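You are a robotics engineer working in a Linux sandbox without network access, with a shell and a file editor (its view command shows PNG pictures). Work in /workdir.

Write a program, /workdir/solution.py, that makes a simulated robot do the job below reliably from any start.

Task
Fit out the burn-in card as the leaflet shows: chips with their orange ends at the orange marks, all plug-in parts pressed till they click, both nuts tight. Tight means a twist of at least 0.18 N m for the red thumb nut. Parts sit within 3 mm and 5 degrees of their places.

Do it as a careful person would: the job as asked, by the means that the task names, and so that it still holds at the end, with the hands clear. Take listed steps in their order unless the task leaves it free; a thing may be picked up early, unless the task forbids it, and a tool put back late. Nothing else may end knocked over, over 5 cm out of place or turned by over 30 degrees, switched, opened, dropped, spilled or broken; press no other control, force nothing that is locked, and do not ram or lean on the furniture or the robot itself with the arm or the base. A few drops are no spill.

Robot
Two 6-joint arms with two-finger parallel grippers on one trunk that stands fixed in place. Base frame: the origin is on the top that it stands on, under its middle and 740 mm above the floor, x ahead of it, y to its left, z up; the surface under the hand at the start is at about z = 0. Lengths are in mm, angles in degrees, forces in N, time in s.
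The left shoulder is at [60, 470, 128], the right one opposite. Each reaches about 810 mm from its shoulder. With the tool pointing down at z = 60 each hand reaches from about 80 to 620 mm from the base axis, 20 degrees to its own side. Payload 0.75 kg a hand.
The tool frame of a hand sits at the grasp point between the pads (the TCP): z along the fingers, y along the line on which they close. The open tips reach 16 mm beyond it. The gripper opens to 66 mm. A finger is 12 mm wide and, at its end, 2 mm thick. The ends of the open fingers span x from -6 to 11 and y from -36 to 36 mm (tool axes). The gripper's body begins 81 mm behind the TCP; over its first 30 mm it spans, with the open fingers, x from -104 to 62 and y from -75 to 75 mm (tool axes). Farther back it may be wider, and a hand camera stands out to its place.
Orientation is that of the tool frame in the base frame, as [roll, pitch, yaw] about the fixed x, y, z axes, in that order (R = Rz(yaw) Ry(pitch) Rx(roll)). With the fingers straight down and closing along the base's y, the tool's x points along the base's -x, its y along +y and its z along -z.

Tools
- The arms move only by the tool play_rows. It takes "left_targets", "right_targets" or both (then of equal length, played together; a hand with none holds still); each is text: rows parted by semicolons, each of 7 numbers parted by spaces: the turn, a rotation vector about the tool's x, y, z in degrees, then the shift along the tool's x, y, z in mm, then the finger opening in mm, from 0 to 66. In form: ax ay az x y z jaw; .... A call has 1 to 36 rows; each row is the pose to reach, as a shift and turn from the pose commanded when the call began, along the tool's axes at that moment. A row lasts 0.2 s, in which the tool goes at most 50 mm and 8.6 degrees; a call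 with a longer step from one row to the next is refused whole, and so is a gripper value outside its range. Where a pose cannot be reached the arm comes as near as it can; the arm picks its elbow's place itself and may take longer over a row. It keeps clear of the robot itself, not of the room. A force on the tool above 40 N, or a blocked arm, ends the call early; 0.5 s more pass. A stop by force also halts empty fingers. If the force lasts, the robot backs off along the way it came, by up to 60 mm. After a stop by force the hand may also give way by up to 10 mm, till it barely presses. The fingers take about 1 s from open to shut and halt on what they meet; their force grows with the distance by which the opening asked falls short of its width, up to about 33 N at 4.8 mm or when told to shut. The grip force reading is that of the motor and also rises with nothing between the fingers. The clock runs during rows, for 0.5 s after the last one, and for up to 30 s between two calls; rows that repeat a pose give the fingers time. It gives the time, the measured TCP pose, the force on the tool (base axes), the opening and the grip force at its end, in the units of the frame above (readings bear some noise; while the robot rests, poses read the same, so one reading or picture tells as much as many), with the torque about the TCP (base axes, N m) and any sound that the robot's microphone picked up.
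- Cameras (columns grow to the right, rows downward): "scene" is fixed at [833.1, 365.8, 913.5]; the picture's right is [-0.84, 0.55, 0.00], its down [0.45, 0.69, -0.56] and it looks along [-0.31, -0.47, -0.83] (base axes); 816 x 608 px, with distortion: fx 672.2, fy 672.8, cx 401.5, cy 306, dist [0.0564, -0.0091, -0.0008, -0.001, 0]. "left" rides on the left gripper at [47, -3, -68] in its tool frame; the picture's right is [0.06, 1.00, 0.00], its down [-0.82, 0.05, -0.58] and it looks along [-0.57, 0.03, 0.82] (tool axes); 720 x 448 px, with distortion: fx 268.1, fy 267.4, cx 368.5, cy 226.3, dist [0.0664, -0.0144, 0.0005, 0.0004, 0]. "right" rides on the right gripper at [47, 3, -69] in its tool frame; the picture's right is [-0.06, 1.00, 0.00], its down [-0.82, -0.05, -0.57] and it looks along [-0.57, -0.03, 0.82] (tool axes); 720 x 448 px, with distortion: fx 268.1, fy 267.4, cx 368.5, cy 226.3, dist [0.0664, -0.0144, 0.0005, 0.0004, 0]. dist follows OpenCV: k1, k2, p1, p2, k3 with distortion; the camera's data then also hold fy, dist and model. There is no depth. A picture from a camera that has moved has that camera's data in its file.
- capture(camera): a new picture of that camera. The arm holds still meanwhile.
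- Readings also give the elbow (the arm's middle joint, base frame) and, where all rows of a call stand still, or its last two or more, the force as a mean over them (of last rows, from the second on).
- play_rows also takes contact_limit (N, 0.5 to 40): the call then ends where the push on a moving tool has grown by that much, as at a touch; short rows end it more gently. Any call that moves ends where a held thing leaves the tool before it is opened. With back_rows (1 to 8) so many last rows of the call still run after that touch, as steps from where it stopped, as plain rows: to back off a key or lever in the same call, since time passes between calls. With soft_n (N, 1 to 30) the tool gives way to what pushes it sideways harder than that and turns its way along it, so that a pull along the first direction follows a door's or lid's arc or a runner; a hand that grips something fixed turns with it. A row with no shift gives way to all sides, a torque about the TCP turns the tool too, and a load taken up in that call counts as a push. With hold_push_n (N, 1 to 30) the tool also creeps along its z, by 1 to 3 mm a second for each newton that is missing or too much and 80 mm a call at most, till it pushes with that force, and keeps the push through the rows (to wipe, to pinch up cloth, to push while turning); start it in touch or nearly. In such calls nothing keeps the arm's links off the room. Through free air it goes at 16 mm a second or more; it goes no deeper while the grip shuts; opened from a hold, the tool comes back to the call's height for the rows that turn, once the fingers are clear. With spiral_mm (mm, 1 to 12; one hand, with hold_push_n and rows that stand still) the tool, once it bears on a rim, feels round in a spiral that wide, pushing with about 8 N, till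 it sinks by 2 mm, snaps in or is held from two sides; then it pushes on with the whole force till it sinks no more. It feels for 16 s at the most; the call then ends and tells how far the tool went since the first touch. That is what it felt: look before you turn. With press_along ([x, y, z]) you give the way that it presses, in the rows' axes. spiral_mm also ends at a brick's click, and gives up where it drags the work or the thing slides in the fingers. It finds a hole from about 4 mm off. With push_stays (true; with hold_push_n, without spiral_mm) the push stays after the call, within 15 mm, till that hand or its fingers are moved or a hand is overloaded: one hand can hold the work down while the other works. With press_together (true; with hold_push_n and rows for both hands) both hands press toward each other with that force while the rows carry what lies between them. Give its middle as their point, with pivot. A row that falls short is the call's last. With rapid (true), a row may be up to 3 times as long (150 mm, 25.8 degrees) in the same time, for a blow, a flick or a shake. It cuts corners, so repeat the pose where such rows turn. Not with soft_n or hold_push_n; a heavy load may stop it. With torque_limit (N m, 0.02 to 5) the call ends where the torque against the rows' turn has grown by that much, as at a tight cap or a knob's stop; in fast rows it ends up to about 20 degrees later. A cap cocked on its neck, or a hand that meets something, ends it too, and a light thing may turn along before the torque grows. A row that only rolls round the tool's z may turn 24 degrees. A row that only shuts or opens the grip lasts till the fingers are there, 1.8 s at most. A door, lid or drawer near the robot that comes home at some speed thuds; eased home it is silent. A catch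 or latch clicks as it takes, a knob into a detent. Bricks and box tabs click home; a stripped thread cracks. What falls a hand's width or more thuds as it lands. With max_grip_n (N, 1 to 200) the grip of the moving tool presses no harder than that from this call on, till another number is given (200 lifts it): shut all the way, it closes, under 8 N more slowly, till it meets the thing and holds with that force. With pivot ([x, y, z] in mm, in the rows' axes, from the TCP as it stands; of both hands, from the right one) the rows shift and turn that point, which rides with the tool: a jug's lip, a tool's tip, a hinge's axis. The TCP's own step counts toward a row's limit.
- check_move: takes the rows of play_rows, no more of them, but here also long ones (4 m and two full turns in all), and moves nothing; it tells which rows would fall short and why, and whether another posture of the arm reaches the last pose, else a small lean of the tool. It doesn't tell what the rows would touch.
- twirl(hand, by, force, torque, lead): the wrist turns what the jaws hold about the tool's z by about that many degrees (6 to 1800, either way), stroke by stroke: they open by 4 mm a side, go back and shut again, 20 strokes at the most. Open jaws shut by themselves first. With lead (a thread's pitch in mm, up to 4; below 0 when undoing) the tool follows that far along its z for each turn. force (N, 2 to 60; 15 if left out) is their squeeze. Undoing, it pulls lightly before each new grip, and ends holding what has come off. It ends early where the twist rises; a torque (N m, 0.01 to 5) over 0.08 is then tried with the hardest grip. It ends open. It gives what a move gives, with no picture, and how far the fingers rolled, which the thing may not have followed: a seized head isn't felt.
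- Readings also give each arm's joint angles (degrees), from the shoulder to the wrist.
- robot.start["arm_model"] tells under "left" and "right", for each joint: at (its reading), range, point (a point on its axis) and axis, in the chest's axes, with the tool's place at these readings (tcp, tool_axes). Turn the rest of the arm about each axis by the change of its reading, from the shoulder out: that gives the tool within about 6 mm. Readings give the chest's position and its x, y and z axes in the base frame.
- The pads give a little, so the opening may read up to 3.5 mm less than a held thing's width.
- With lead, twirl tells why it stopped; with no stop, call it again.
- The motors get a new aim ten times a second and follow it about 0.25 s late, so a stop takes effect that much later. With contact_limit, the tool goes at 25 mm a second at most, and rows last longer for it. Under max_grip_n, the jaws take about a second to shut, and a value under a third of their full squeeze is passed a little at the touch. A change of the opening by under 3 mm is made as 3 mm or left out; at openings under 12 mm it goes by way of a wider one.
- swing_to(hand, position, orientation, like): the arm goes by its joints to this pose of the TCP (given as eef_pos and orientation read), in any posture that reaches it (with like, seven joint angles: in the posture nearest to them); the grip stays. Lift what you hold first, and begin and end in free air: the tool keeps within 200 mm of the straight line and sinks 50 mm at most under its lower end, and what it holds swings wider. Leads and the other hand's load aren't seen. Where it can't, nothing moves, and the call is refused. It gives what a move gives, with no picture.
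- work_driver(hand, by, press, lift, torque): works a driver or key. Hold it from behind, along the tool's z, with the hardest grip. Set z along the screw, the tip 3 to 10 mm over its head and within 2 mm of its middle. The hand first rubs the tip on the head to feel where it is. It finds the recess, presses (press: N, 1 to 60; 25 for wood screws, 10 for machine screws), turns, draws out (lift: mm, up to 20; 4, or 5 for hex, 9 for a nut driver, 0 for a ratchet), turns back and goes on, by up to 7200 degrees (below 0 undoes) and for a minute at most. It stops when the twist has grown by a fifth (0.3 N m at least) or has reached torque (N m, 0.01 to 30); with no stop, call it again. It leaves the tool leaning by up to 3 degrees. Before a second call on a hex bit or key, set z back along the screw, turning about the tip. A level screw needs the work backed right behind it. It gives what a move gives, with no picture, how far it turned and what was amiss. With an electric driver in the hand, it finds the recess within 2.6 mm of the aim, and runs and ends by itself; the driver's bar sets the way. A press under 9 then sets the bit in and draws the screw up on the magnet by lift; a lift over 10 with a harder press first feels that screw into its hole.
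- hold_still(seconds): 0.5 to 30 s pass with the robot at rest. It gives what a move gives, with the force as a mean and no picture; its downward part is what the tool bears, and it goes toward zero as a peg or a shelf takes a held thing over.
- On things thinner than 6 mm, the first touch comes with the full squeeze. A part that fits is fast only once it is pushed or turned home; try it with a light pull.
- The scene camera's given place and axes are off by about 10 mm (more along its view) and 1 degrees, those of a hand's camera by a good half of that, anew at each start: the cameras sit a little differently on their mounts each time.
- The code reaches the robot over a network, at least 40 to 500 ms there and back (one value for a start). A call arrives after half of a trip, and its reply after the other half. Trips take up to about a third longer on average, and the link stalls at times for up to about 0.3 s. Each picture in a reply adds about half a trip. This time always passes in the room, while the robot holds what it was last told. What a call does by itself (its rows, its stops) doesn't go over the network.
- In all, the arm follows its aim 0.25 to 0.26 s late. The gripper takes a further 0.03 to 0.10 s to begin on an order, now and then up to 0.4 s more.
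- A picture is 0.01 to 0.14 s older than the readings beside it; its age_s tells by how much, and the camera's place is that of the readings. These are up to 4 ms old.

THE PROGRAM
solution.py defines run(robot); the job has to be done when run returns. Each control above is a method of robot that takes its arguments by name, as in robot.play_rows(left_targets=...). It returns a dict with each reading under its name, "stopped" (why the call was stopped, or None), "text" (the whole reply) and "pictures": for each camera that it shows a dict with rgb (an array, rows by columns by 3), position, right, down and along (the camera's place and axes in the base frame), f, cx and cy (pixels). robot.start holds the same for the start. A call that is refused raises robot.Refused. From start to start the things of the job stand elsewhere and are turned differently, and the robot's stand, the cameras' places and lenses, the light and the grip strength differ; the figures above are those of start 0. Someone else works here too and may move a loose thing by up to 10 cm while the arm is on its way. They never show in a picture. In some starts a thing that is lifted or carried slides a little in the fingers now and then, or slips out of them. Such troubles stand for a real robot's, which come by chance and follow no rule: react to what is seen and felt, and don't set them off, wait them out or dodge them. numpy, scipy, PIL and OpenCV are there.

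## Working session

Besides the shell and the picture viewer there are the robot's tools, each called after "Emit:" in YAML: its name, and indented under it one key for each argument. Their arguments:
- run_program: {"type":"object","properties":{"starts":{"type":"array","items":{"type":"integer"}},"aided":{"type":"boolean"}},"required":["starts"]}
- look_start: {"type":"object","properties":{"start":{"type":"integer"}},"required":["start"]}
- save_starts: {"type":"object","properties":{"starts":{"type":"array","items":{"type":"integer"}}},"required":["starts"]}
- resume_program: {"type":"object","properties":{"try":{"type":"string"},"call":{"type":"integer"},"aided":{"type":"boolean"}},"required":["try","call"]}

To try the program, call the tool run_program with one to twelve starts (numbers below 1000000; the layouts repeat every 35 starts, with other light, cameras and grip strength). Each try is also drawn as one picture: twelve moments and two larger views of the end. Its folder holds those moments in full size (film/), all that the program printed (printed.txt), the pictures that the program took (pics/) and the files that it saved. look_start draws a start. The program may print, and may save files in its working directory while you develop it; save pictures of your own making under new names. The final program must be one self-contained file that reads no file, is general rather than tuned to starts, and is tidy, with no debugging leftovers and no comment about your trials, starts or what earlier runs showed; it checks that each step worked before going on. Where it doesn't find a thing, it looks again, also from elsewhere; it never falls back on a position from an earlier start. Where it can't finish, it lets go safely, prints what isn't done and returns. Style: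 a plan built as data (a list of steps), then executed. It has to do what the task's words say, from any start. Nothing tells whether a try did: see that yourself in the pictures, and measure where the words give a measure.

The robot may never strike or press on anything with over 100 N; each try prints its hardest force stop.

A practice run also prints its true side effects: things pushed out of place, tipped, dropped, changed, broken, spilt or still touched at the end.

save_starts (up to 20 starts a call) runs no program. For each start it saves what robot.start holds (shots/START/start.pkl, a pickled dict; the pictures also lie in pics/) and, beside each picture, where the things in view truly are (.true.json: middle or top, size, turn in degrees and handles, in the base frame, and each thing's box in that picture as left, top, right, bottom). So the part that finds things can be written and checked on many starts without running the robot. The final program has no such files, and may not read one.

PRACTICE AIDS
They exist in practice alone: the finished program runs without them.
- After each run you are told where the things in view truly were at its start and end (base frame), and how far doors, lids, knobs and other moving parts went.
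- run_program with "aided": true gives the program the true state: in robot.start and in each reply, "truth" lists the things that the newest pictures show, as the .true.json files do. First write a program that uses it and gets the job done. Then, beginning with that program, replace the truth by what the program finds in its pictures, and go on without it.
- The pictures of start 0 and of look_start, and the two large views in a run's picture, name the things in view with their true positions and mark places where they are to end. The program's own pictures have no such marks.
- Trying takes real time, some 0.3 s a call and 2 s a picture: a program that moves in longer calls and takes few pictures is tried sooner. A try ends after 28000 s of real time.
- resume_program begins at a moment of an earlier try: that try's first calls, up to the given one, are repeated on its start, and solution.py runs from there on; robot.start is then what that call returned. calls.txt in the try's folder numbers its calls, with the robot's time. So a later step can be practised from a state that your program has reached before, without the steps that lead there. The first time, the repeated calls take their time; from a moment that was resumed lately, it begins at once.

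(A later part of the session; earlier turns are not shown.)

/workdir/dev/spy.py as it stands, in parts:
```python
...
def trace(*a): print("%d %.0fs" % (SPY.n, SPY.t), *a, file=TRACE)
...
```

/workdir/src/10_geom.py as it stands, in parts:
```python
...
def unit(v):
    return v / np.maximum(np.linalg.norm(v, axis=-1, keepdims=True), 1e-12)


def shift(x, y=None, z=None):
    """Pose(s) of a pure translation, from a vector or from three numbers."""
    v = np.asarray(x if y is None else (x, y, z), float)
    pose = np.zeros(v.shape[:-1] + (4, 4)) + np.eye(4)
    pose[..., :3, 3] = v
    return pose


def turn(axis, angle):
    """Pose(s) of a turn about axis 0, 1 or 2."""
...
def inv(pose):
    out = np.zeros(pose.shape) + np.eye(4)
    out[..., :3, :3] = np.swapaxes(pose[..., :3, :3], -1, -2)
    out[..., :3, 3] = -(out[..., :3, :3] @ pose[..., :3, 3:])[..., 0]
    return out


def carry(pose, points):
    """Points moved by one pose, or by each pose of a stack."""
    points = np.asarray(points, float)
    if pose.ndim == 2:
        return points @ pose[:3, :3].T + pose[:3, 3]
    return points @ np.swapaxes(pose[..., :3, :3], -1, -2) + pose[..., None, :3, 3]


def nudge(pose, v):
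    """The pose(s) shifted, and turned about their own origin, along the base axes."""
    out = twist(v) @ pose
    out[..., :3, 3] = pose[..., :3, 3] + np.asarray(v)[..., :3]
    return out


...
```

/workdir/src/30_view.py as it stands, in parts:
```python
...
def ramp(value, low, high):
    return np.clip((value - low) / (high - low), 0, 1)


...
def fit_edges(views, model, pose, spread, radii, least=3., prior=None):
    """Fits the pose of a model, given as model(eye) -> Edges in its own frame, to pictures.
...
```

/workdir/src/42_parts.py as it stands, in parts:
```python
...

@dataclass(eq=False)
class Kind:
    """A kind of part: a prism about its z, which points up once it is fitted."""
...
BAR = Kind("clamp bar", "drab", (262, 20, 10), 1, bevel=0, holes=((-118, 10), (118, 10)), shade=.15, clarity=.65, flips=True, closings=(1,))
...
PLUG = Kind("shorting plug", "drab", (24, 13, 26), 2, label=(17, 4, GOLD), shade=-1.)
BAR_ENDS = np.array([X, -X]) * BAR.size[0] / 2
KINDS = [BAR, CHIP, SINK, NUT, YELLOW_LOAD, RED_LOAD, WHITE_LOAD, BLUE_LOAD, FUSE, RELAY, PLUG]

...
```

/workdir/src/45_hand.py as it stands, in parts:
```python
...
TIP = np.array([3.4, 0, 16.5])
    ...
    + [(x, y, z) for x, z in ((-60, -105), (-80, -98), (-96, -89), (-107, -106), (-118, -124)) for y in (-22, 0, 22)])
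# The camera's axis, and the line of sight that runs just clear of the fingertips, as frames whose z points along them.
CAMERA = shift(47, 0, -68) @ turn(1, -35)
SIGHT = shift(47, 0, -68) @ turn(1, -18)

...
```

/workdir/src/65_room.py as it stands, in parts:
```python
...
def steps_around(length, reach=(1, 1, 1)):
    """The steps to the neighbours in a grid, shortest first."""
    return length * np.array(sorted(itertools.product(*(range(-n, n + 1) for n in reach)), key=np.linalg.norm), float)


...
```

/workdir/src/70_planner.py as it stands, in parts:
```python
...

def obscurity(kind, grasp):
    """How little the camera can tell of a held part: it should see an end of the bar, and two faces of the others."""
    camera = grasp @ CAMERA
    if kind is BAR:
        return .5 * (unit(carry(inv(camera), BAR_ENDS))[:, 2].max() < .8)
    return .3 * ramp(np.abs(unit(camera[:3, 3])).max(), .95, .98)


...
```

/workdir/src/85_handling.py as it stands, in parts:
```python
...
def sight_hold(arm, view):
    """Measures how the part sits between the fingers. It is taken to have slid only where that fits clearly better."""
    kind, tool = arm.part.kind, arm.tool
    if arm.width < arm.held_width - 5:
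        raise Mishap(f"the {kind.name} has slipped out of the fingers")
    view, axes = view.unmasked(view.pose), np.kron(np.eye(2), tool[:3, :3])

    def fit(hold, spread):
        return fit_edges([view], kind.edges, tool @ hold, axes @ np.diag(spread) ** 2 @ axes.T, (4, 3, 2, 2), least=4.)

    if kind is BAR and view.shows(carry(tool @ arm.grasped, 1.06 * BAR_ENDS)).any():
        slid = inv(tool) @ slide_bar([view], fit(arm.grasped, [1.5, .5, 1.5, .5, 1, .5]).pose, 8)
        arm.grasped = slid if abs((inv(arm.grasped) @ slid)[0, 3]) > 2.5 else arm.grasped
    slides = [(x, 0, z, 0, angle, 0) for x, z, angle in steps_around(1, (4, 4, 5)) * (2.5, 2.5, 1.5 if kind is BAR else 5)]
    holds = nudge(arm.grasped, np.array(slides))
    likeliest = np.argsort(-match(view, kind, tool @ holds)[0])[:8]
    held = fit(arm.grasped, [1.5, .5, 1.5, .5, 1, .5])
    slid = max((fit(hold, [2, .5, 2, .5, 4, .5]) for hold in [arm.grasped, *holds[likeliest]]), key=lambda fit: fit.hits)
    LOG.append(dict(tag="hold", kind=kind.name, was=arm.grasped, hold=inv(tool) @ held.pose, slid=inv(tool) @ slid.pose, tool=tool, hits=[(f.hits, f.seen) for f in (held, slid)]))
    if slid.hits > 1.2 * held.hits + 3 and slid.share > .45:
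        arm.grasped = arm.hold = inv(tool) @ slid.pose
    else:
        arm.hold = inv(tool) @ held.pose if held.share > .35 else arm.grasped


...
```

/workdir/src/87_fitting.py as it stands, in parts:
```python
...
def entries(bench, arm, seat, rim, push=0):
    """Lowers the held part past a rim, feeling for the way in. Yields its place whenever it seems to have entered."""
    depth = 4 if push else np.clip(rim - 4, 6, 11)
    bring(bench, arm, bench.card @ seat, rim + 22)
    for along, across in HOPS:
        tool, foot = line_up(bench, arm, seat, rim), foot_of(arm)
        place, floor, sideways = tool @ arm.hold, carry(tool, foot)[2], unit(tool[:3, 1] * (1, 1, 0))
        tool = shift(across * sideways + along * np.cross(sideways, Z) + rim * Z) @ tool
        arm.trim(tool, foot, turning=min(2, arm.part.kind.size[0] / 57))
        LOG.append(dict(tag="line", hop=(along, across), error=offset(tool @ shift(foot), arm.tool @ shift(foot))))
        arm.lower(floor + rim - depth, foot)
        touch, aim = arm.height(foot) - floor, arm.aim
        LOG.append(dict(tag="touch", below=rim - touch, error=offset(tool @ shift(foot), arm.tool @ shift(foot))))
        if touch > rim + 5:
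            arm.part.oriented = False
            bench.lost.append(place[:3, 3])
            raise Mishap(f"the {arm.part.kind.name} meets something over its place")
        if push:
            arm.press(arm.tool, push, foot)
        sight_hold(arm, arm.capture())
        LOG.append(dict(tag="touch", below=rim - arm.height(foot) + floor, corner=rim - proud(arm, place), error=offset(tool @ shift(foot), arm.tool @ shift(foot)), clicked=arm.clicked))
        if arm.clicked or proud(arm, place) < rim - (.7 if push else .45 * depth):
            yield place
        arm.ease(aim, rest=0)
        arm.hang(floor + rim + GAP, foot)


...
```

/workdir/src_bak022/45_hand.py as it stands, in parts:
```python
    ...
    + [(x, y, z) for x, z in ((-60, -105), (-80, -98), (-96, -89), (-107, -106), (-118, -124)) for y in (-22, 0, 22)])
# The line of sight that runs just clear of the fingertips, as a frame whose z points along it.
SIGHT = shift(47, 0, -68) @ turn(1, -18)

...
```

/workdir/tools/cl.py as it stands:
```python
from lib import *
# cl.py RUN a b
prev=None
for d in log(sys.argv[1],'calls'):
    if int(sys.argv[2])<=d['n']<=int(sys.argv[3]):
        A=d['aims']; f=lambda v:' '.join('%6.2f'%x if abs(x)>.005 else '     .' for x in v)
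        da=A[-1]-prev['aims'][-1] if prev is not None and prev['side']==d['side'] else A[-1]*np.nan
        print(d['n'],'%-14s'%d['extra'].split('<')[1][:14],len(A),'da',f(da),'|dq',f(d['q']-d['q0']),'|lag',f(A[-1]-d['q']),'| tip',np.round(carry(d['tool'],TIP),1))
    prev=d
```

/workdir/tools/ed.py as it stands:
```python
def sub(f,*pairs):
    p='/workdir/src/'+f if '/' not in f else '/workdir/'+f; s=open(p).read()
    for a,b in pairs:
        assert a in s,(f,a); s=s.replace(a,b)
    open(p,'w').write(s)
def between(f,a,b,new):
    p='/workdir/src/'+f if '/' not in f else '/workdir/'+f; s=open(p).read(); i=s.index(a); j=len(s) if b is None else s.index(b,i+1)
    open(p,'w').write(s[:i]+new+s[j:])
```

View /workdir/view/a.png

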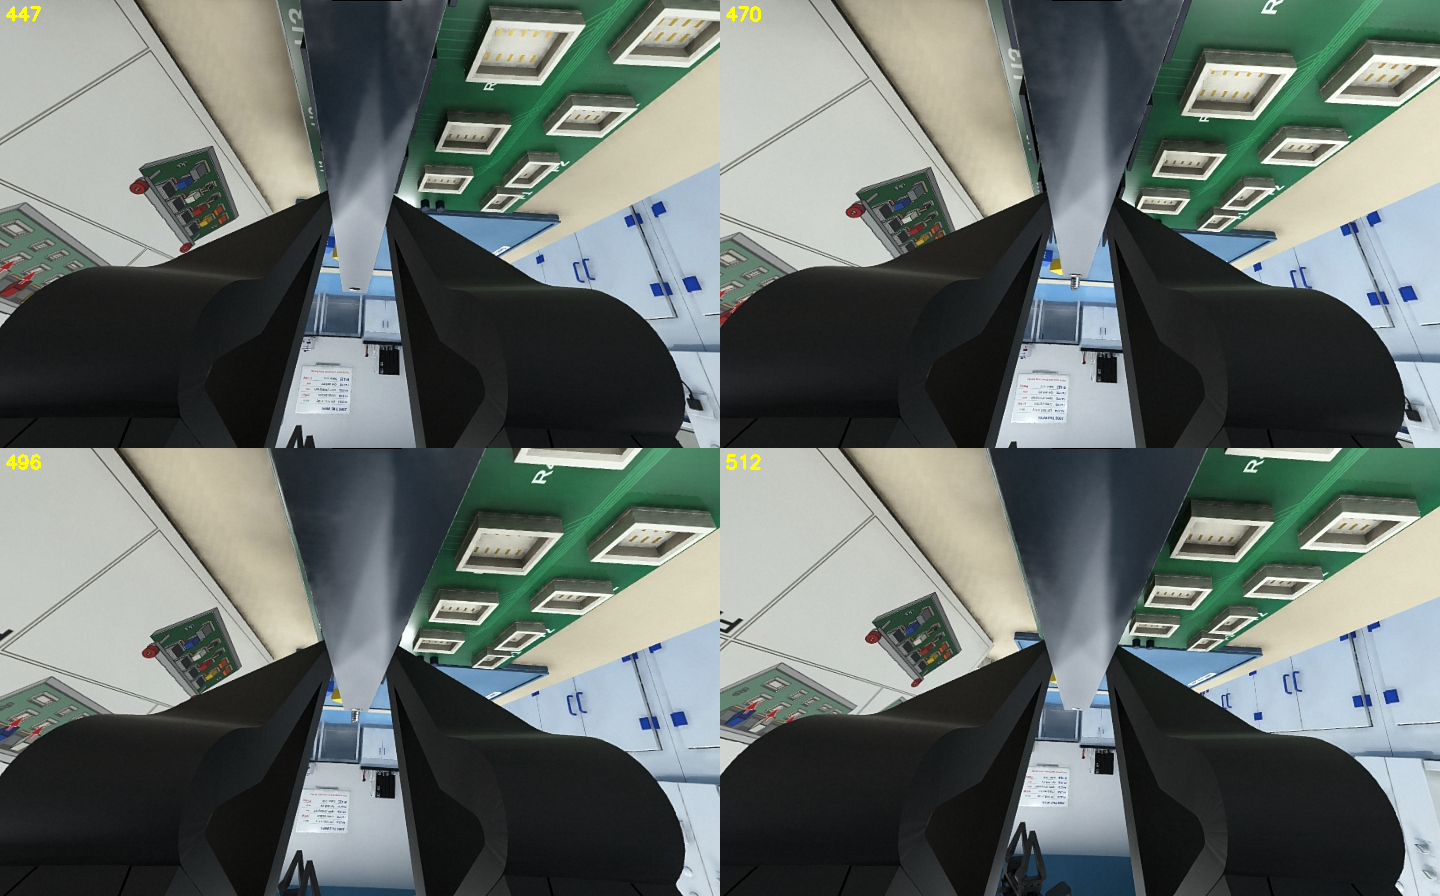

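```bash
cd /workdir/tools; python - <<'E'
from ed import *
between('85_handling.py','''    def fit(hold, spread):''','''    likeliest =''','''    def fit(hold, spread):
        found = fit_edges([view], kind.edges, tool @ hold, axes @ np.diag(spread) ** 2 @ axes.T, (4, 3, 2, 2), least=4.)
        if kind is BAR:  # from the hand, its ends show too poorly to tell a slide along it
            found.pose = found.pose @ shift(X * (carry(inv(found.pose) @ tool, TIP) - carry(inv(arm.grasped), TIP)))
        return found

    slides = [(x, 0, z, 0, angle, 0) for x, z, angle in steps_around(1, (4, 4, 5)) * (2.5, 2.5, 1.5 if kind is BAR else 5)]
    holds = nudge(arm.grasped, np.array(slides))
''')
between('70_planner.py','def obscurity','@dataclass\nclass Grasps','''def obscurity(kind, grasp):
    """How poorly the camera shows the tilt of a held part, for seeing no more than one face of it."""
    return .3 * ramp(np.abs(unit(carry(grasp, SIGHT[:3, 3]))).max(), .95, .98) * (kind is not BAR)


''')
sub('45_hand.py',('''# The camera's axis, and the line of sight that runs just clear of the fingertips, as frames whose z points along them.
CAMERA = shift(47, 0, -68) @ turn(1, -35)
''','''# The line of sight that runs just clear of the fingertips, as a frame whose z points along it.
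'''))
sub('42_parts.py',('BAR_ENDS = np.array([X, -X]) * BAR.size[0] / 2\n',''))
sub('87_fitting.py',('(.7 if push else .45 * depth)','(.7 if push else min(.45 * depth, 3.5))'))
E
cat > /workdir/tools/tr.sh <<'E'
#!/bin/bash
# tr.sh RUN a b [pattern to drop]
awk -v a=$2 -v b=$3 '$1>=a && $1<=b' /workdir/runs/$1/trace.txt | grep -v "TEXT${4:+\|$4}" | sed 's/ [0-9]*s  */ /; s/note what=//; s/  */ /g; s/\[ /[/g' | cut -c1-${W:-130}
E
chmod +x tr.sh; ./tr.sh 024_start21 712 745; ./tr.sh 024_start15 705 718;  python cl.py 024_start21 720 731 | cut -c1-190
```

```text
715 axle error=[-0.6 -0.3 1. ]
715 axle error=[-0.6 -0.3 1. ]
717 stroke width=27.5 turned=1916.7
720 == run the nut at S2 down
723 card [-0.8 0.2 -0.5 0.2 0.2 -0. ] 58 63
723 stance side=left q=[-52.1 45.4 44.9 -2. 79.4 -160. ] lean=10.0
730 MISHAP the fingers met something beside the nut
730 == recover
731 == run the nut at S2 down
733 card [-0.7 -0. -0.2 0.2 0.3 -0.1] 62 67
733 stance side=left q=[-52.1 45.4 44.9 -2. 79.4 -160. ] lean=10.0
740 axle error=[-0.8 0.7 -1.4]
742 stroke width=28.1 turned=319.5
745 axle error=[-0.6 0.2 -3.1]
705 == run the nut at S2 down
708 card [-0.5 0.4 -0.1 0.2 0. -0.1] 113 114
708 stance side=right q=[47.9 44.3 46.6 2.8 90. -160. ] lean=0.0
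717 MISHAP the fingers met something beside the nut
717 == recover
718 == run the nut at S2 down
720 drop_follow    7 da      .  -3.49  -5.45   0.01   7.26  -0.04 |dq  -0.02  -2.33  -4.97   0.02   7.20  -0.06 |lag   0.02  -1.69  -0.99  -0.07   0.43   0.03 | tip [ 406.6 -227.1  122.5]
721 drop_follow    17 da -57.33 -35.10   9.70  -0.61  19.72 -159.36 |dq -56.90 -36.02   9.08  -0.71  19.84 -159.17 |lag  -0.41  -0.76  -0.37   0.03   0.31  -0.16 | tip [ 280.5 -576.   292.9]
722 drop_follow    18 da      .      .      .      .      .      . |dq -77.36  59.68 -49.84  -1.74 -20.86 -160.02 |lag   0.25  -0.36  -1.10  -0.28   0.07  -0.09 | tip [403.    0.8 140.4]
724 drop_follow    4 da   0.18   3.06   0.01   0.01   0.43   0.50 |dq   0.22   3.42  -0.76  -0.01   0.55   0.17 |lag   0.21  -0.72  -0.33  -0.26  -0.05   0.23 | tip [405.    1.9 109. ]
725 step           2 da      .   0.35      .      .      .      . |dq   0.02   0.24   0.09  -0.05   0.12   0.06 |lag   0.19  -0.61  -0.42  -0.21  -0.17   0.18 | tip [404.5   2.6 105.9]
726 step           2 da      .   0.09      .      .      .      . |dq   0.01   0.02      .      .  -0.02   0.01 |lag   0.18  -0.54  -0.42  -0.21  -0.15   0.17 | tip [404.6   2.6 105.7]
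727 step           2 da      .      .      .      .  -0.11      . |dq   0.01   0.02  -0.01      .  -0.01   0.01 |lag   0.17  -0.57  -0.41  -0.21  -0.24   0.16 | tip [404.7   2.6 105.5]
728 step           3 da      .   0.74      .      .      .      . |dq      .   0.10   0.68   0.01  -0.77  -0.07 |lag   0.17   0.08  -1.09  -0.22   0.53   0.23 | tip [405.    2.3 101. ]
729 step           3 da      .  -0.05      .      .      .      . |dq  -0.01   0.09  -0.04   0.03   0.03  -0.01 |lag   0.18  -0.06  -1.05  -0.25   0.50   0.24 | tip [405.    2.3 100.3]
730 step           3 da      .   0.06      .      .      .      . |dq   0.01   0.10   0.05  -0.06  -0.03   0.03 |lag   0.17  -0.09  -1.10  -0.19   0.53   0.21 | tip [404.9   2.4  99. ]
731 drop_follow    7 da      .   1.19 -10.49   0.02   9.07  -0.79 |dq      .   1.41 -10.40   0.05   9.21  -0.50 |lag   0.17  -0.32  -1.19  -0.22   0.39  -0.08 | tip [404.3   3.3 139.4]
```

```bash
cd /workdir && wc -l src/*.py && ls runs | tail -15 && cat src/60_arm.py
```

```text
    20 src/00_head.py
    87 src/10_geom.py
    56 src/20_kin.py
   216 src/30_view.py
    49 src/40_card.py
   150 src/42_parts.py
    66 src/45_hand.py
    61 src/50_calibration.py
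    59 src/55_space.py
   269 src/60_arm.py
   140 src/65_room.py
   186 src/68_finding.py
   141 src/70_planner.py
   198 src/80_bench.py
   204 src/82_looking.py
   199 src/85_handling.py
   179 src/87_fitting.py
   112 src/88_nuts.py
   124 src/90_plan.py
  2516 total
022_start6
022_start8
022_start9
023_start0
024_start13
024_start14
024_start15
024_start16
024_start18
024_start2
024_start20
024_start21
024_start22
024_start6
024_start8


# ---------------------------------------------------------------- moving an arm

SHOULDER = np.eye(6)[1]
CRUISE = 40.  # no hand travels lower than this, in case something has been moved into its way


class Mishap(Exception):
    """Something went wrong that a fresh look and another try may put right."""


def read_pose(reply, side):
    pose = shift(reply[f"{side}_eef_pos"])
    pose[:3, :3] = Rotation.from_euler("xyz", reply[f"{side}_orientation"], degrees=True).as_matrix()
    return pose


class Arm:
    """One arm. `q` is what its joints read and `aim` what they were last told; friction keeps the two apart."""
    STIFFNESS = np.array([72, 255, 240, 70, 70, 10.4])  # N m per radian
    LAGS = np.array([[-.17, -.2, -.9, -.17, -.2, -.17], [.17, 0, .05, .17, .2, .17]])  # falling, rising
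    LEEWAY = np.array([[.3, 1, .8, .3, .4, .3], [.3, .3, .5, .3, .4, .3]])  # how far the true lags may differ
    RELUCTANCE = np.array([1.5, .05, 30, .05, .05, .05])  # to use a joint for fine moves

    def __init__(self, robot, side):
        self.robot, self.side = robot, side
        self.signs = np.array([-1, 1, 1, -1, 1, -1] if side == "left" else [1] * 6)
        self.shoulder = np.add(robot.start["chest position"], robot.start["arm_model"][side]["point"][1])
        mount = inv(read_pose(robot.start, side)) @ View(robot.start["pictures"][side]).pose
        self.model = Calibration(self.shoulder, mount)
        self.lags, self.jaw, self.clicked = self.LAGS.copy(), OPEN, False
        self.part = self.held_width = None
        self.grasped = self.hold = None  # the part's pose in the tool's frame: as it was taken, and as it was last seen
        self.read(robot.start)
        self.aim, self.aim_known = self.slack(), False

    @property
    def tool(self):
        return self.model.tool(self.q)

    def read(self, reply):
        coarse = np.delete(reply[f"{self.side}_joint angles"], 2) * self.signs
        self.q = joints_near(self.shoulder, coarse, read_pose(reply, self.side))
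        self.width = reply[f"{self.side}_grip_width"]
        self.force = np.array(reply[f"{self.side}_ft_force"])
        self.stopped = reply["stopped"]
        self.listen(reply)

    def listen(self, reply):
        """A part snaps as it goes home, and pops if it comes out again."""
        sounds = str(reply.get("heard"))
        if "snap" in sounds or "pop" in sounds:
            self.clicked = sounds.rfind("snap") > sounds.rfind("pop")

    def lag(self, q, rising):
        """How far the aim has to lead each joint. Raising the arm takes the more, the farther it reaches out."""
        load = np.sin(np.radians(np.cumsum(q[[1, 2, 4]]) + (11, 0, 0))) @ (.56, .3, .1)
        return np.where(rising, self.lags[1], self.lags[0]) - np.where(rising, .5, 2.9) * max(load, .1) * SHOULDER

    def learn_lag(self, steps):
        """Adapts to the lag that is left after a move through free air."""
        surprise = (self.aim - self.q - self.lag(self.q, steps > 0)).clip(-.5, .5) * (np.abs(steps) > .02)
        self.lags[(steps > 0).astype(int), range(6)] += (.5 + .4 * SHOULDER) * surprise
        self.lags = self.lags.clip(self.LAGS - self.LEEWAY, self.LAGS + self.LEEWAY)

    def slack(self):
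        """The aim at which the arm stays where it is and pushes on nothing."""
        return self.q + (self.lag(self.q, True) + self.lag(self.q, False)) / 2

    def regain_aim(self):
        """Rows count from the aim, so after a stop it is set outright. For free air only."""
        if not self.aim_known:
            aim = np.clip(self.aim, JOINT_LOW, JOINT_HIGH)
            pose = forward(self.shoulder, aim)
            self.read(self.robot.swing_to(
                hand=self.side, position=pose[:3, 3].tolist(), like=np.insert(aim * self.signs, 2, 0).tolist(),
                orientation=Rotation.from_matrix(pose[:3, :3]).as_euler("xyz", degrees=True).tolist()))
            self.aim, self.aim_known = aim, not self.stopped

    def play(self, aims, jaw=None, rest=0, **options):
        """Plays a row for each aim, with more put in where one would be too long, and rests for some rows."""
        self.jaw = self.jaw if jaw is None else float(np.clip(jaw, 0, OPEN))
        aims = np.vstack([self.aim, aims, *[aims[-1]] * rest])
        poses = forward(self.shoulder, aims)
        distance, angle = apart(poses[:-1], poses[1:])
        steps = np.abs(np.diff(aims, axis=0))
        turning = np.where(steps[:, :5].any(1), angle / 8.4, steps[:, 5] / 23)  # a pure roll may be faster
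        counts = np.ceil(np.maximum(distance / 49, turning)).astype(int).clip(1)
        aims = np.vstack([np.linspace(a, b, n + 1)[1:] for a, b, n in zip(aims, aims[1:], counts)])
        for chunk in np.split(aims, range(36, len(aims), 36)):
            moves = untwist(inv(forward(self.shoulder, self.aim)) @ forward(self.shoulder, chunk))
            rows = ";".join(" ".join(f"{v:.3f}" for v in (*move[3:], *move[:3], self.jaw)) for move in moves)
            self.read(self.robot.play_rows(**{f"{self.side}_targets": rows}, **options))
            self.aim = chunk[-1]
            if self.stopped:
                self.aim, self.aim_known = self.q, False
                raise Mishap(f"the {self.side} arm was stopped: {self.stopped}")

    def ease(self, aim, rows=2, rest=2):
        self.play(np.linspace(self.aim, aim, rows + 1)[1:], rest=rest)

    def grip(self, jaw, squeeze=200):
        self.play([self.aim], jaw, max_grip_n=squeeze)

    def paced(self, path, speed):
        """Rows along a path of joint angles, `speed` mm a row at most, starting and ending gently."""
        distance, angle = apart(forward(self.shoulder, path[:-1]), forward(self.shoulder, path[1:]))
        effort = np.maximum.reduce([distance / speed, angle / min(8, speed / 2), np.abs(np.diff(path, axis=0)).max(1) / 10])
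        done = np.concatenate([[0], np.cumsum(effort)])
        count = int(np.ceil(done[-1] + 1))
        pace = np.minimum(1, (np.minimum(np.arange(count), np.arange(count)[::-1]) + 1) / 2)
        marks = np.cumsum(pace) / pace.sum() * done[-1]
        return np.column_stack([np.interp(marks, done, column) for column in path.T])

    def reaches(self, q):
        return ((q > np.minimum(JOINT_LOW, self.q) - 1.5) & (q < np.maximum(JOINT_HIGH, self.q) + 1.5)).all()

    def follow(self, path, speed, jaw=None):
        """Takes the joints along a path, each aim leading by the lag that friction causes."""
        if not (np.isfinite(path).all() and self.reaches(path[-1])):
            raise Mishap(f"the {self.side} arm cannot reach that far")
        rows = self.paced(np.vstack([self.q, path]), speed)
        steps, lag, aims = np.diff(np.vstack([self.q, rows]), axis=0), self.aim - self.q, []
        for row, step in zip(rows, steps):
            kept = lag.clip(self.lag(row, False) - .3, self.lag(row, True) + .3)
            lag = np.where(np.abs(step) < .02, kept, self.lag(row, step > 0))
            aims.append(row + lag)
        self.play(aims, jaw, rest=1)
        if (np.array(apart(self.tool, self.model.tool(rows[-1]))) > (22, 6)).any():
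            self.aim, self.aim_known = self.slack(), False
            raise Mishap(f"the {self.side} arm did not get where it was sent")

    def glide(self, tool, speed):
        """Moves the tool in a straight line."""
        start = self.tool
        self.follow(self.model.joints(nudge(start, np.linspace(0, 1, 9)[1:, None] * offset(start, tool))), speed)

    def rise(self, height, speed=12.):
        """Lifts the tool: straight up where the arm can, else by the shoulder."""
        above = shift(0, 0, height) @ self.tool
        if within_limits(self.model.joints(above)):
            self.glide(above, speed)
        else:
            self.follow([self.q + height / self.slopes(TIP)[2, 1] * SHOULDER], speed)

    def slopes(self, point):
        """The nudge of a point of the tool for one degree of each joint, as columns."""
        return offset(self.tool @ shift(point), self.model.tool(self.q + .01 * np.eye(6)) @ shift(point)).T / .01

    def step(self, steps, rows=2):
        """Moves some joints by small angles, and leaves the aims of the others as they are."""
        goal = self.q + steps
        self.ease(np.where(steps == 0, self.aim, goal + self.lag(goal, steps > 0)), rows)

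    def trim(self, tool, point, tolerance=.25, turning=.6):
        """Sets the wrist so that lowering the shoulder will bring a point of the tool to where that pose has it.

        Wrist and shoulder are the joints that make small moves best. `turning` counts a degree of heading in mm.
        """
        weights = np.array([1, 1, 1, .15, .15, turning])
        for _ in range(5):
            slopes = weights[:, None] * self.slopes(point)
            error = weights * offset(self.tool @ shift(point), tool @ shift(point))
            steps = np.linalg.solve(slopes.T @ slopes + np.diag(self.RELUCTANCE ** 2), slopes.T @ error)
            steps *= (np.abs(steps) * np.linalg.norm(slopes, axis=0) > tolerance) * (1 - SHOULDER)
            if not steps.any():
                break
            self.step(steps)
            self.learn_lag(steps)

    def height(self, point):
        return carry(self.tool, point)[2]

    def lower(self, height, point):
        """Lowers a point of the tool by the shoulder alone, to a height or till it is held up. Gives how far it stays above."""
        stalls = 0
        while (drop := self.height(point) - height) > .9 and stalls < 2:
            stage = drop / np.ceil(drop / 8)
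            self.step(stage / -self.slopes(point)[2, 1] * SHOULDER, 3)
            stalls += self.height(point) - height > drop - stage / 3
        return drop

    def hang(self, height, point):
        """Brings a point of the tool to a height in free air: by the shoulder alone, and from above."""
        for leeway in (.9, .9, 1.3, 1.7, 2.1, 2.5, 3, 4):
            drop = self.height(point) - height
            if -.3 - .7 * leeway < drop < leeway and self.aim[1] - self.q[1] > self.lag(self.q, True)[1] - .2:
                break
            drop -= 0 if 0 < drop < 3 else 1.2 if drop > 0 else 3
            steps = drop / -self.slopes(point)[2, 1] * SHOULDER
            self.step(steps, int(np.ceil(abs(drop) / 6)) + 1)
            self.learn_lag(steps)

    def approach(self, tool, point, height, jaw=None):
        """Sets the joints for a pose, except that the shoulder holds a point of the tool that high above it."""
        goal = self.model.joints(tool)
        for _ in range(3):
            if jaw in (None, self.jaw) and (np.abs(goal - self.q) < (.25, 90, .35, 2, 2, 2)).all():
                break
            steps = goal + (height + 8) / self.slopes(point)[2, 1] * SHOULDER - self.q
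            self.follow([self.q + steps], 12., jaw)
            self.learn_lag(steps)
        self.hang(carry(tool, point)[2] + height, point)

    def press(self, tool, force, point, rows=3):
        """Pushes a point of the tool down with about that force, on the vertical through a pose."""
        q = self.model.joints(shift(0, 0, self.height(point) - carry(tool, point)[2]) @ tool)
        slopes = self.slopes(point)
        torques = np.degrees(-force * slopes[2]) / 1000
        self.ease(q + self.lag(q, np.linalg.solve(slopes, -np.eye(6)[2]) > 0) + np.degrees(torques / self.STIFFNESS), rows)

    def relax(self):
        """Takes the push off the tool and leaves it where it is."""
        self.ease(self.slack(), 3, 0)

    def hand_points(self, jaw=None):
        if self.part:
            return np.vstack([finger_points(self.width), carry(self.hold, self.part.kind.rims.points), self.part.kind.solid(self.hold)])
        jaw = self.width if jaw is None else jaw
        return finger_points(max(jaw, self.width), min(jaw, self.width))

    def travel(self, goal, space, jaw=None, margin=14):
        """Goes to joint angles, with the shoulder raised as far as it takes to pass over everything."""
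        if not self.reaches(goal):
            raise Mishap(f"the {self.side} arm cannot reach that far")
        straight, lifts, points = np.linspace(self.q, goal, 41), np.arange(0, 80, 2.), self.hand_points(jaw)
        raised = straight[:, None] - lifts[:, None] * SHOULDER
        frames = self.model.frames(raised)
        able = ((raised[..., 1] >= JOINT_LOW[1]) | (lifts == 0)) & (carry(frames[-1], points)[..., 2].min(-1) > CRUISE)
        for berth in (margin, 6, 2):
            free = able & (space.clearance(frames, points, berth) > 0)
            if free.any(1).all():
                break
        else:
            raise Mishap(f"there is no clear way for the {self.side} arm")
        needed = lifts[free.argmax(1)]
        apart_by = np.abs(np.arange(41)[:, None] - np.arange(41)).clip(1) - 1
        lift = (needed - apart_by * np.abs(goal - self.q).max() / 60).max(1).clip(0)
        lift = np.minimum(lift, np.where(free, lifts, 0).max(1))
        path = np.vstack([straight - lift[:, None] * SHOULDER, goal])
        if not self.aim_known:
            self.follow(np.linspace(self.q, path[0] - SHOULDER, 3), 20.)
            self.regain_aim()
        self.follow(np.vstack([np.linspace(a, b, 4)[1:] for a, b in zip([self.q, *path], path)]), 32. if self.part else 45., jaw)

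    def capture(self):
        """A picture from the hand's camera, at the pose that the calibration gives it."""
        reply = self.robot.capture(camera=self.side)
        self.listen(reply)
        view = View(reply["pictures"][self.side])
        view.q, view.opening = self.q, self.width
        self.place_view(view)
        return view

    def place_view(self, view):
        tool = self.model.tool(view.q)
        view.pose, view.free = tool @ self.model.mount(), np.ones_like(view.free)
        mask_fingers(view, tool, view.opening, 4 if self.model.finger_sights else 25)

    def viewpoints(self, target, distance, slants, space, margin):
        """Joint angles from which the camera sees the target past the fingers, and its lines of sight."""
        slant, azimuth, roll = (v.ravel() for v in np.meshgrid(slants, np.arange(0, 360, 20), np.arange(0, 360, 30)))
        sights = shift(target) @ turn(2, azimuth) @ turn(1, 180 - slant) @ turn(2, roll)
        q = self.model.joints(sights @ shift(0, 0, -distance) @ inv(SIGHT))
        good = within_limits(q, 3) & (q[:, 2] > 30) & (np.abs(q[:, 3]) < 80) & (q[:, 4] > 20)
        q, sights = q[good], sights[good]
        good = space.clearance(self.model.frames(q), self.hand_points(OPEN), margin) > 0
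        return q[good], sights[good, :3, 2]
```

```bash
cd /workdir && grep -n -A25 CRASH runs/024_start13/trace.txt | head -60; cat dev/full.py; cat src/90_plan.py
```

```text
SKIP = ()
DROPS = {}
if os.path.exists("/workdir/drops.txt"): DROPS = eval(open("/workdir/drops.txt").read())
RNG = np.random.default_rng(0); DROP = [0.]
_follow = Arm.follow
def drop_follow(self, path, speed, jaw=None):
    if self.part and sys._getframe(1).f_code.co_name == "travel" and len(path) > 20 and RNG.random() < DROP[0]:
        k = int(len(path) * min(1, .3 + .85 * RNG.random()))
        _follow(self, path[:k], speed, jaw); trace("FORCED DROP", self.part.kind.name, (self.tool @ self.hold)[:3, 3], carry(inv(BENCH[0].card), (self.tool @ self.hold)[:3, 3]))
        self.play([self.aim], self.width + 14, rest=2); raise Mishap("forced drop")
    return _follow(self, path, speed, jaw)
Arm.follow = drop_follow
def run(robot):
    global RNG
    t0 = time.time(); bench, mishaps, troubled, failed = begin(robot), collections.Counter(), False, []
    name = os.getcwd().split("start")[-1]; trace(os.getcwd(), sys.argv, [k for k in robot.start if "eef" not in k][:30])
    key = round(robot.start["left_eef_pos"][0] + robot.start["right_eef_pos"][1]); RNG = np.random.default_rng(abs(key)); DROP[0] = DROPS.get(key, DROPS.get(key + 1, DROPS.get(key - 1, DROPS.get("all", 0.)))); trace("key", key, DROP)
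    try:
        while undone := [step for step in PLAN if step.name not in bench.done and step not in failed and step.name not in SKIP]:
            step = undone[0]
            try:
                if troubled: checkpoint(bench, "recover"); recover(bench)
                troubled = False
                checkpoint(bench, str(step))
                step.action(bench, step)
                bench.done.add(step.name)
            except Exception as mishap:
                if not isinstance(mishap, (Mishap, robot.Refused)): traceback.print_exc(file=TRACE); print("CRASH")
                print(SPY.n, step.name[-6:], str(mishap).replace("stopped: stopped in row", "")[:64]); trace("MISHAP", mishap)
                mishaps[step], troubled = mishaps[step] + (str(mishap) != "forced drop"), True
                if mishaps[step] >= 4: failed.append(step)
                if len(failed) > 1 or SPY.t > 4300: break
        withdraw(bench)
    except Exception:
        traceback.print_exc(file=TRACE); print(traceback.format_exc()[-300:])
    checkpoint(bench, "end"); print("FAILED" if failed else "ok", [s.name for s in failed], "calls", SPY.n, "sim %d real %d cpu %d" % (SPY.t, time.time() - t0, time.process_time()))


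# ---------------------------------------------------------------- the plan

TRIES = 8  # for each step


@dataclass(eq=False)
class Step:
    """One line of the plan."""
    name: str
    action: callable
    kind: Kind = None
    seat: np.ndarray = None  # the pose of the fitted part in the card's frame
    rim: float = 0.  # how high over its seat the part meets what keeps it in place
    after: str = None  # the step whose work this one finishes

    def __str__(self):
        return f"{self.kind.name} at {self.name}" if self.kind else self.name


def seat_of(kind, place, foot, yaw=0):
    return shift(*place[:2], BOARD_Z + foot - kind.foot) @ turn(2, yaw)


def plugging(name, kind, foot=1.4, yaw=0):
    return Step(name, plug_in, kind, seat_of(kind, SOCKETS[name], foot, yaw), SOCKETS[name][4] - foot)


def laying(name, kind, place, foot, rim, yaw=0):
    """The heights of the part's foot and of the rim count from the board."""
    return Step(name, lay_on, kind, seat_of(kind, place, foot, yaw), rim - foot)


def find_bearings(bench, _):
    bench.clear_view()
    bench.take_bearings()


def calibrate(bench, step):
    bench.calibrate(step.name.split()[1])


def find_all(bench, _):
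    recognise(bench, list(survey(bench)))
    search(bench)


PLAN = [
    Step("find the card", find_bearings),
    Step("calibrate left arm", calibrate),
    Step("calibrate right arm", calibrate),
    Step("find the parts", find_all),
    *[plugging(name, CHIP, foot=.7) for name in ("U1", "U2", "U3", "U4")],
    *[laying(f"the top of {name}", SINK, SOCKETS[name], 10.4, 15.5) for name in ("U1", "U2", "U3", "U4")],
    Step("check the heat sinks", check_sinks),
    laying("the studs", BAR, np.mean(list(STUDS.values()), 0), 38.4, STUD_TOP - BOARD_Z, yaw=90),
    *[laying(name, NUT, place, 55.4, STUD_TOP - BOARD_Z) for name, place in STUDS.items()],
    *[Step(f"run the nut at {name} down", run_down, after=name) for name in ("S1", "S2")],
    *[Step(f"{verb} the nut at {name}", tighten, seat=seat_of(NUT, STUDS[name], 48.4), after=name)
      for verb in ("tighten", "retighten") for name in ("S2", "S1")],
    plugging("R1", YELLOW_LOAD),
    plugging("R2", RED_LOAD),
    plugging("R3", WHITE_LOAD),
    plugging("R4", BLUE_LOAD),
    plugging("F1", FUSE, yaw=90),
    plugging("F2", FUSE, yaw=90),
    plugging("K1", RELAY, yaw=90),
    plugging("J1", PLUG),
    plugging("J2", PLUG),
]


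def free_hands(bench):
    """Gets the hands empty and into free air."""
    arm = max(bench.arms.values(), key=lambda arm: (bool(arm.part), arm is bench.active))
    if arm.part:
        arm.relax()
        arm.grip(0)
        if arm.width < arm.held_width - 5:
            bench.lost.append((arm.tool @ arm.hold)[:3, 3])
            arm.part = None
    elif 10 < arm.width < OPEN - 5 and arm.jaw < arm.width - 3:
        arm.grip(arm.width + GAPE)
    if carry(arm.tool, TIP)[2] < STUD_TOP + 20:
        arm.rise(HOVER, 8)
    if bench.card_lost:
        bench.find_card_again()
    if arm.part:
        put_aside(bench, bench.use(arm.side))


def recover(bench):
    """Makes ready for another try."""
    if "find the card" in bench.done:
        free_hands(bench)
    if "find the parts" in bench.done:
        search(bench)


def withdraw(bench):
    """Sets down whatever is held, and parks both hands."""
    for _ in range(TRIES * ("find the card" in bench.done)):
        with contextlib.suppress(Mishap, bench.robot.Refused):
            free_hands(bench)
            bench.use(None)
            return


def run(robot):
    bench, mishaps, troubled = Bench(robot), collections.Counter(), False
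    while (undone := [step for step in PLAN if step.name not in bench.done]) and mishaps[undone[0]] < TRIES:
        step = undone[0]
        try:
            if troubled:
                recover(bench)
            troubled = False
            step.action(bench, step)
            bench.done.add(step.name)
        except (Mishap, robot.Refused) as mishap:
            print(f"{step}: {mishap}")
            mishaps[step], troubled = mishaps[step] + 1, True
    withdraw(bench)
    print("Not done: " + "; ".join(map(str, undone)) if undone else "The card is fitted out.")
```

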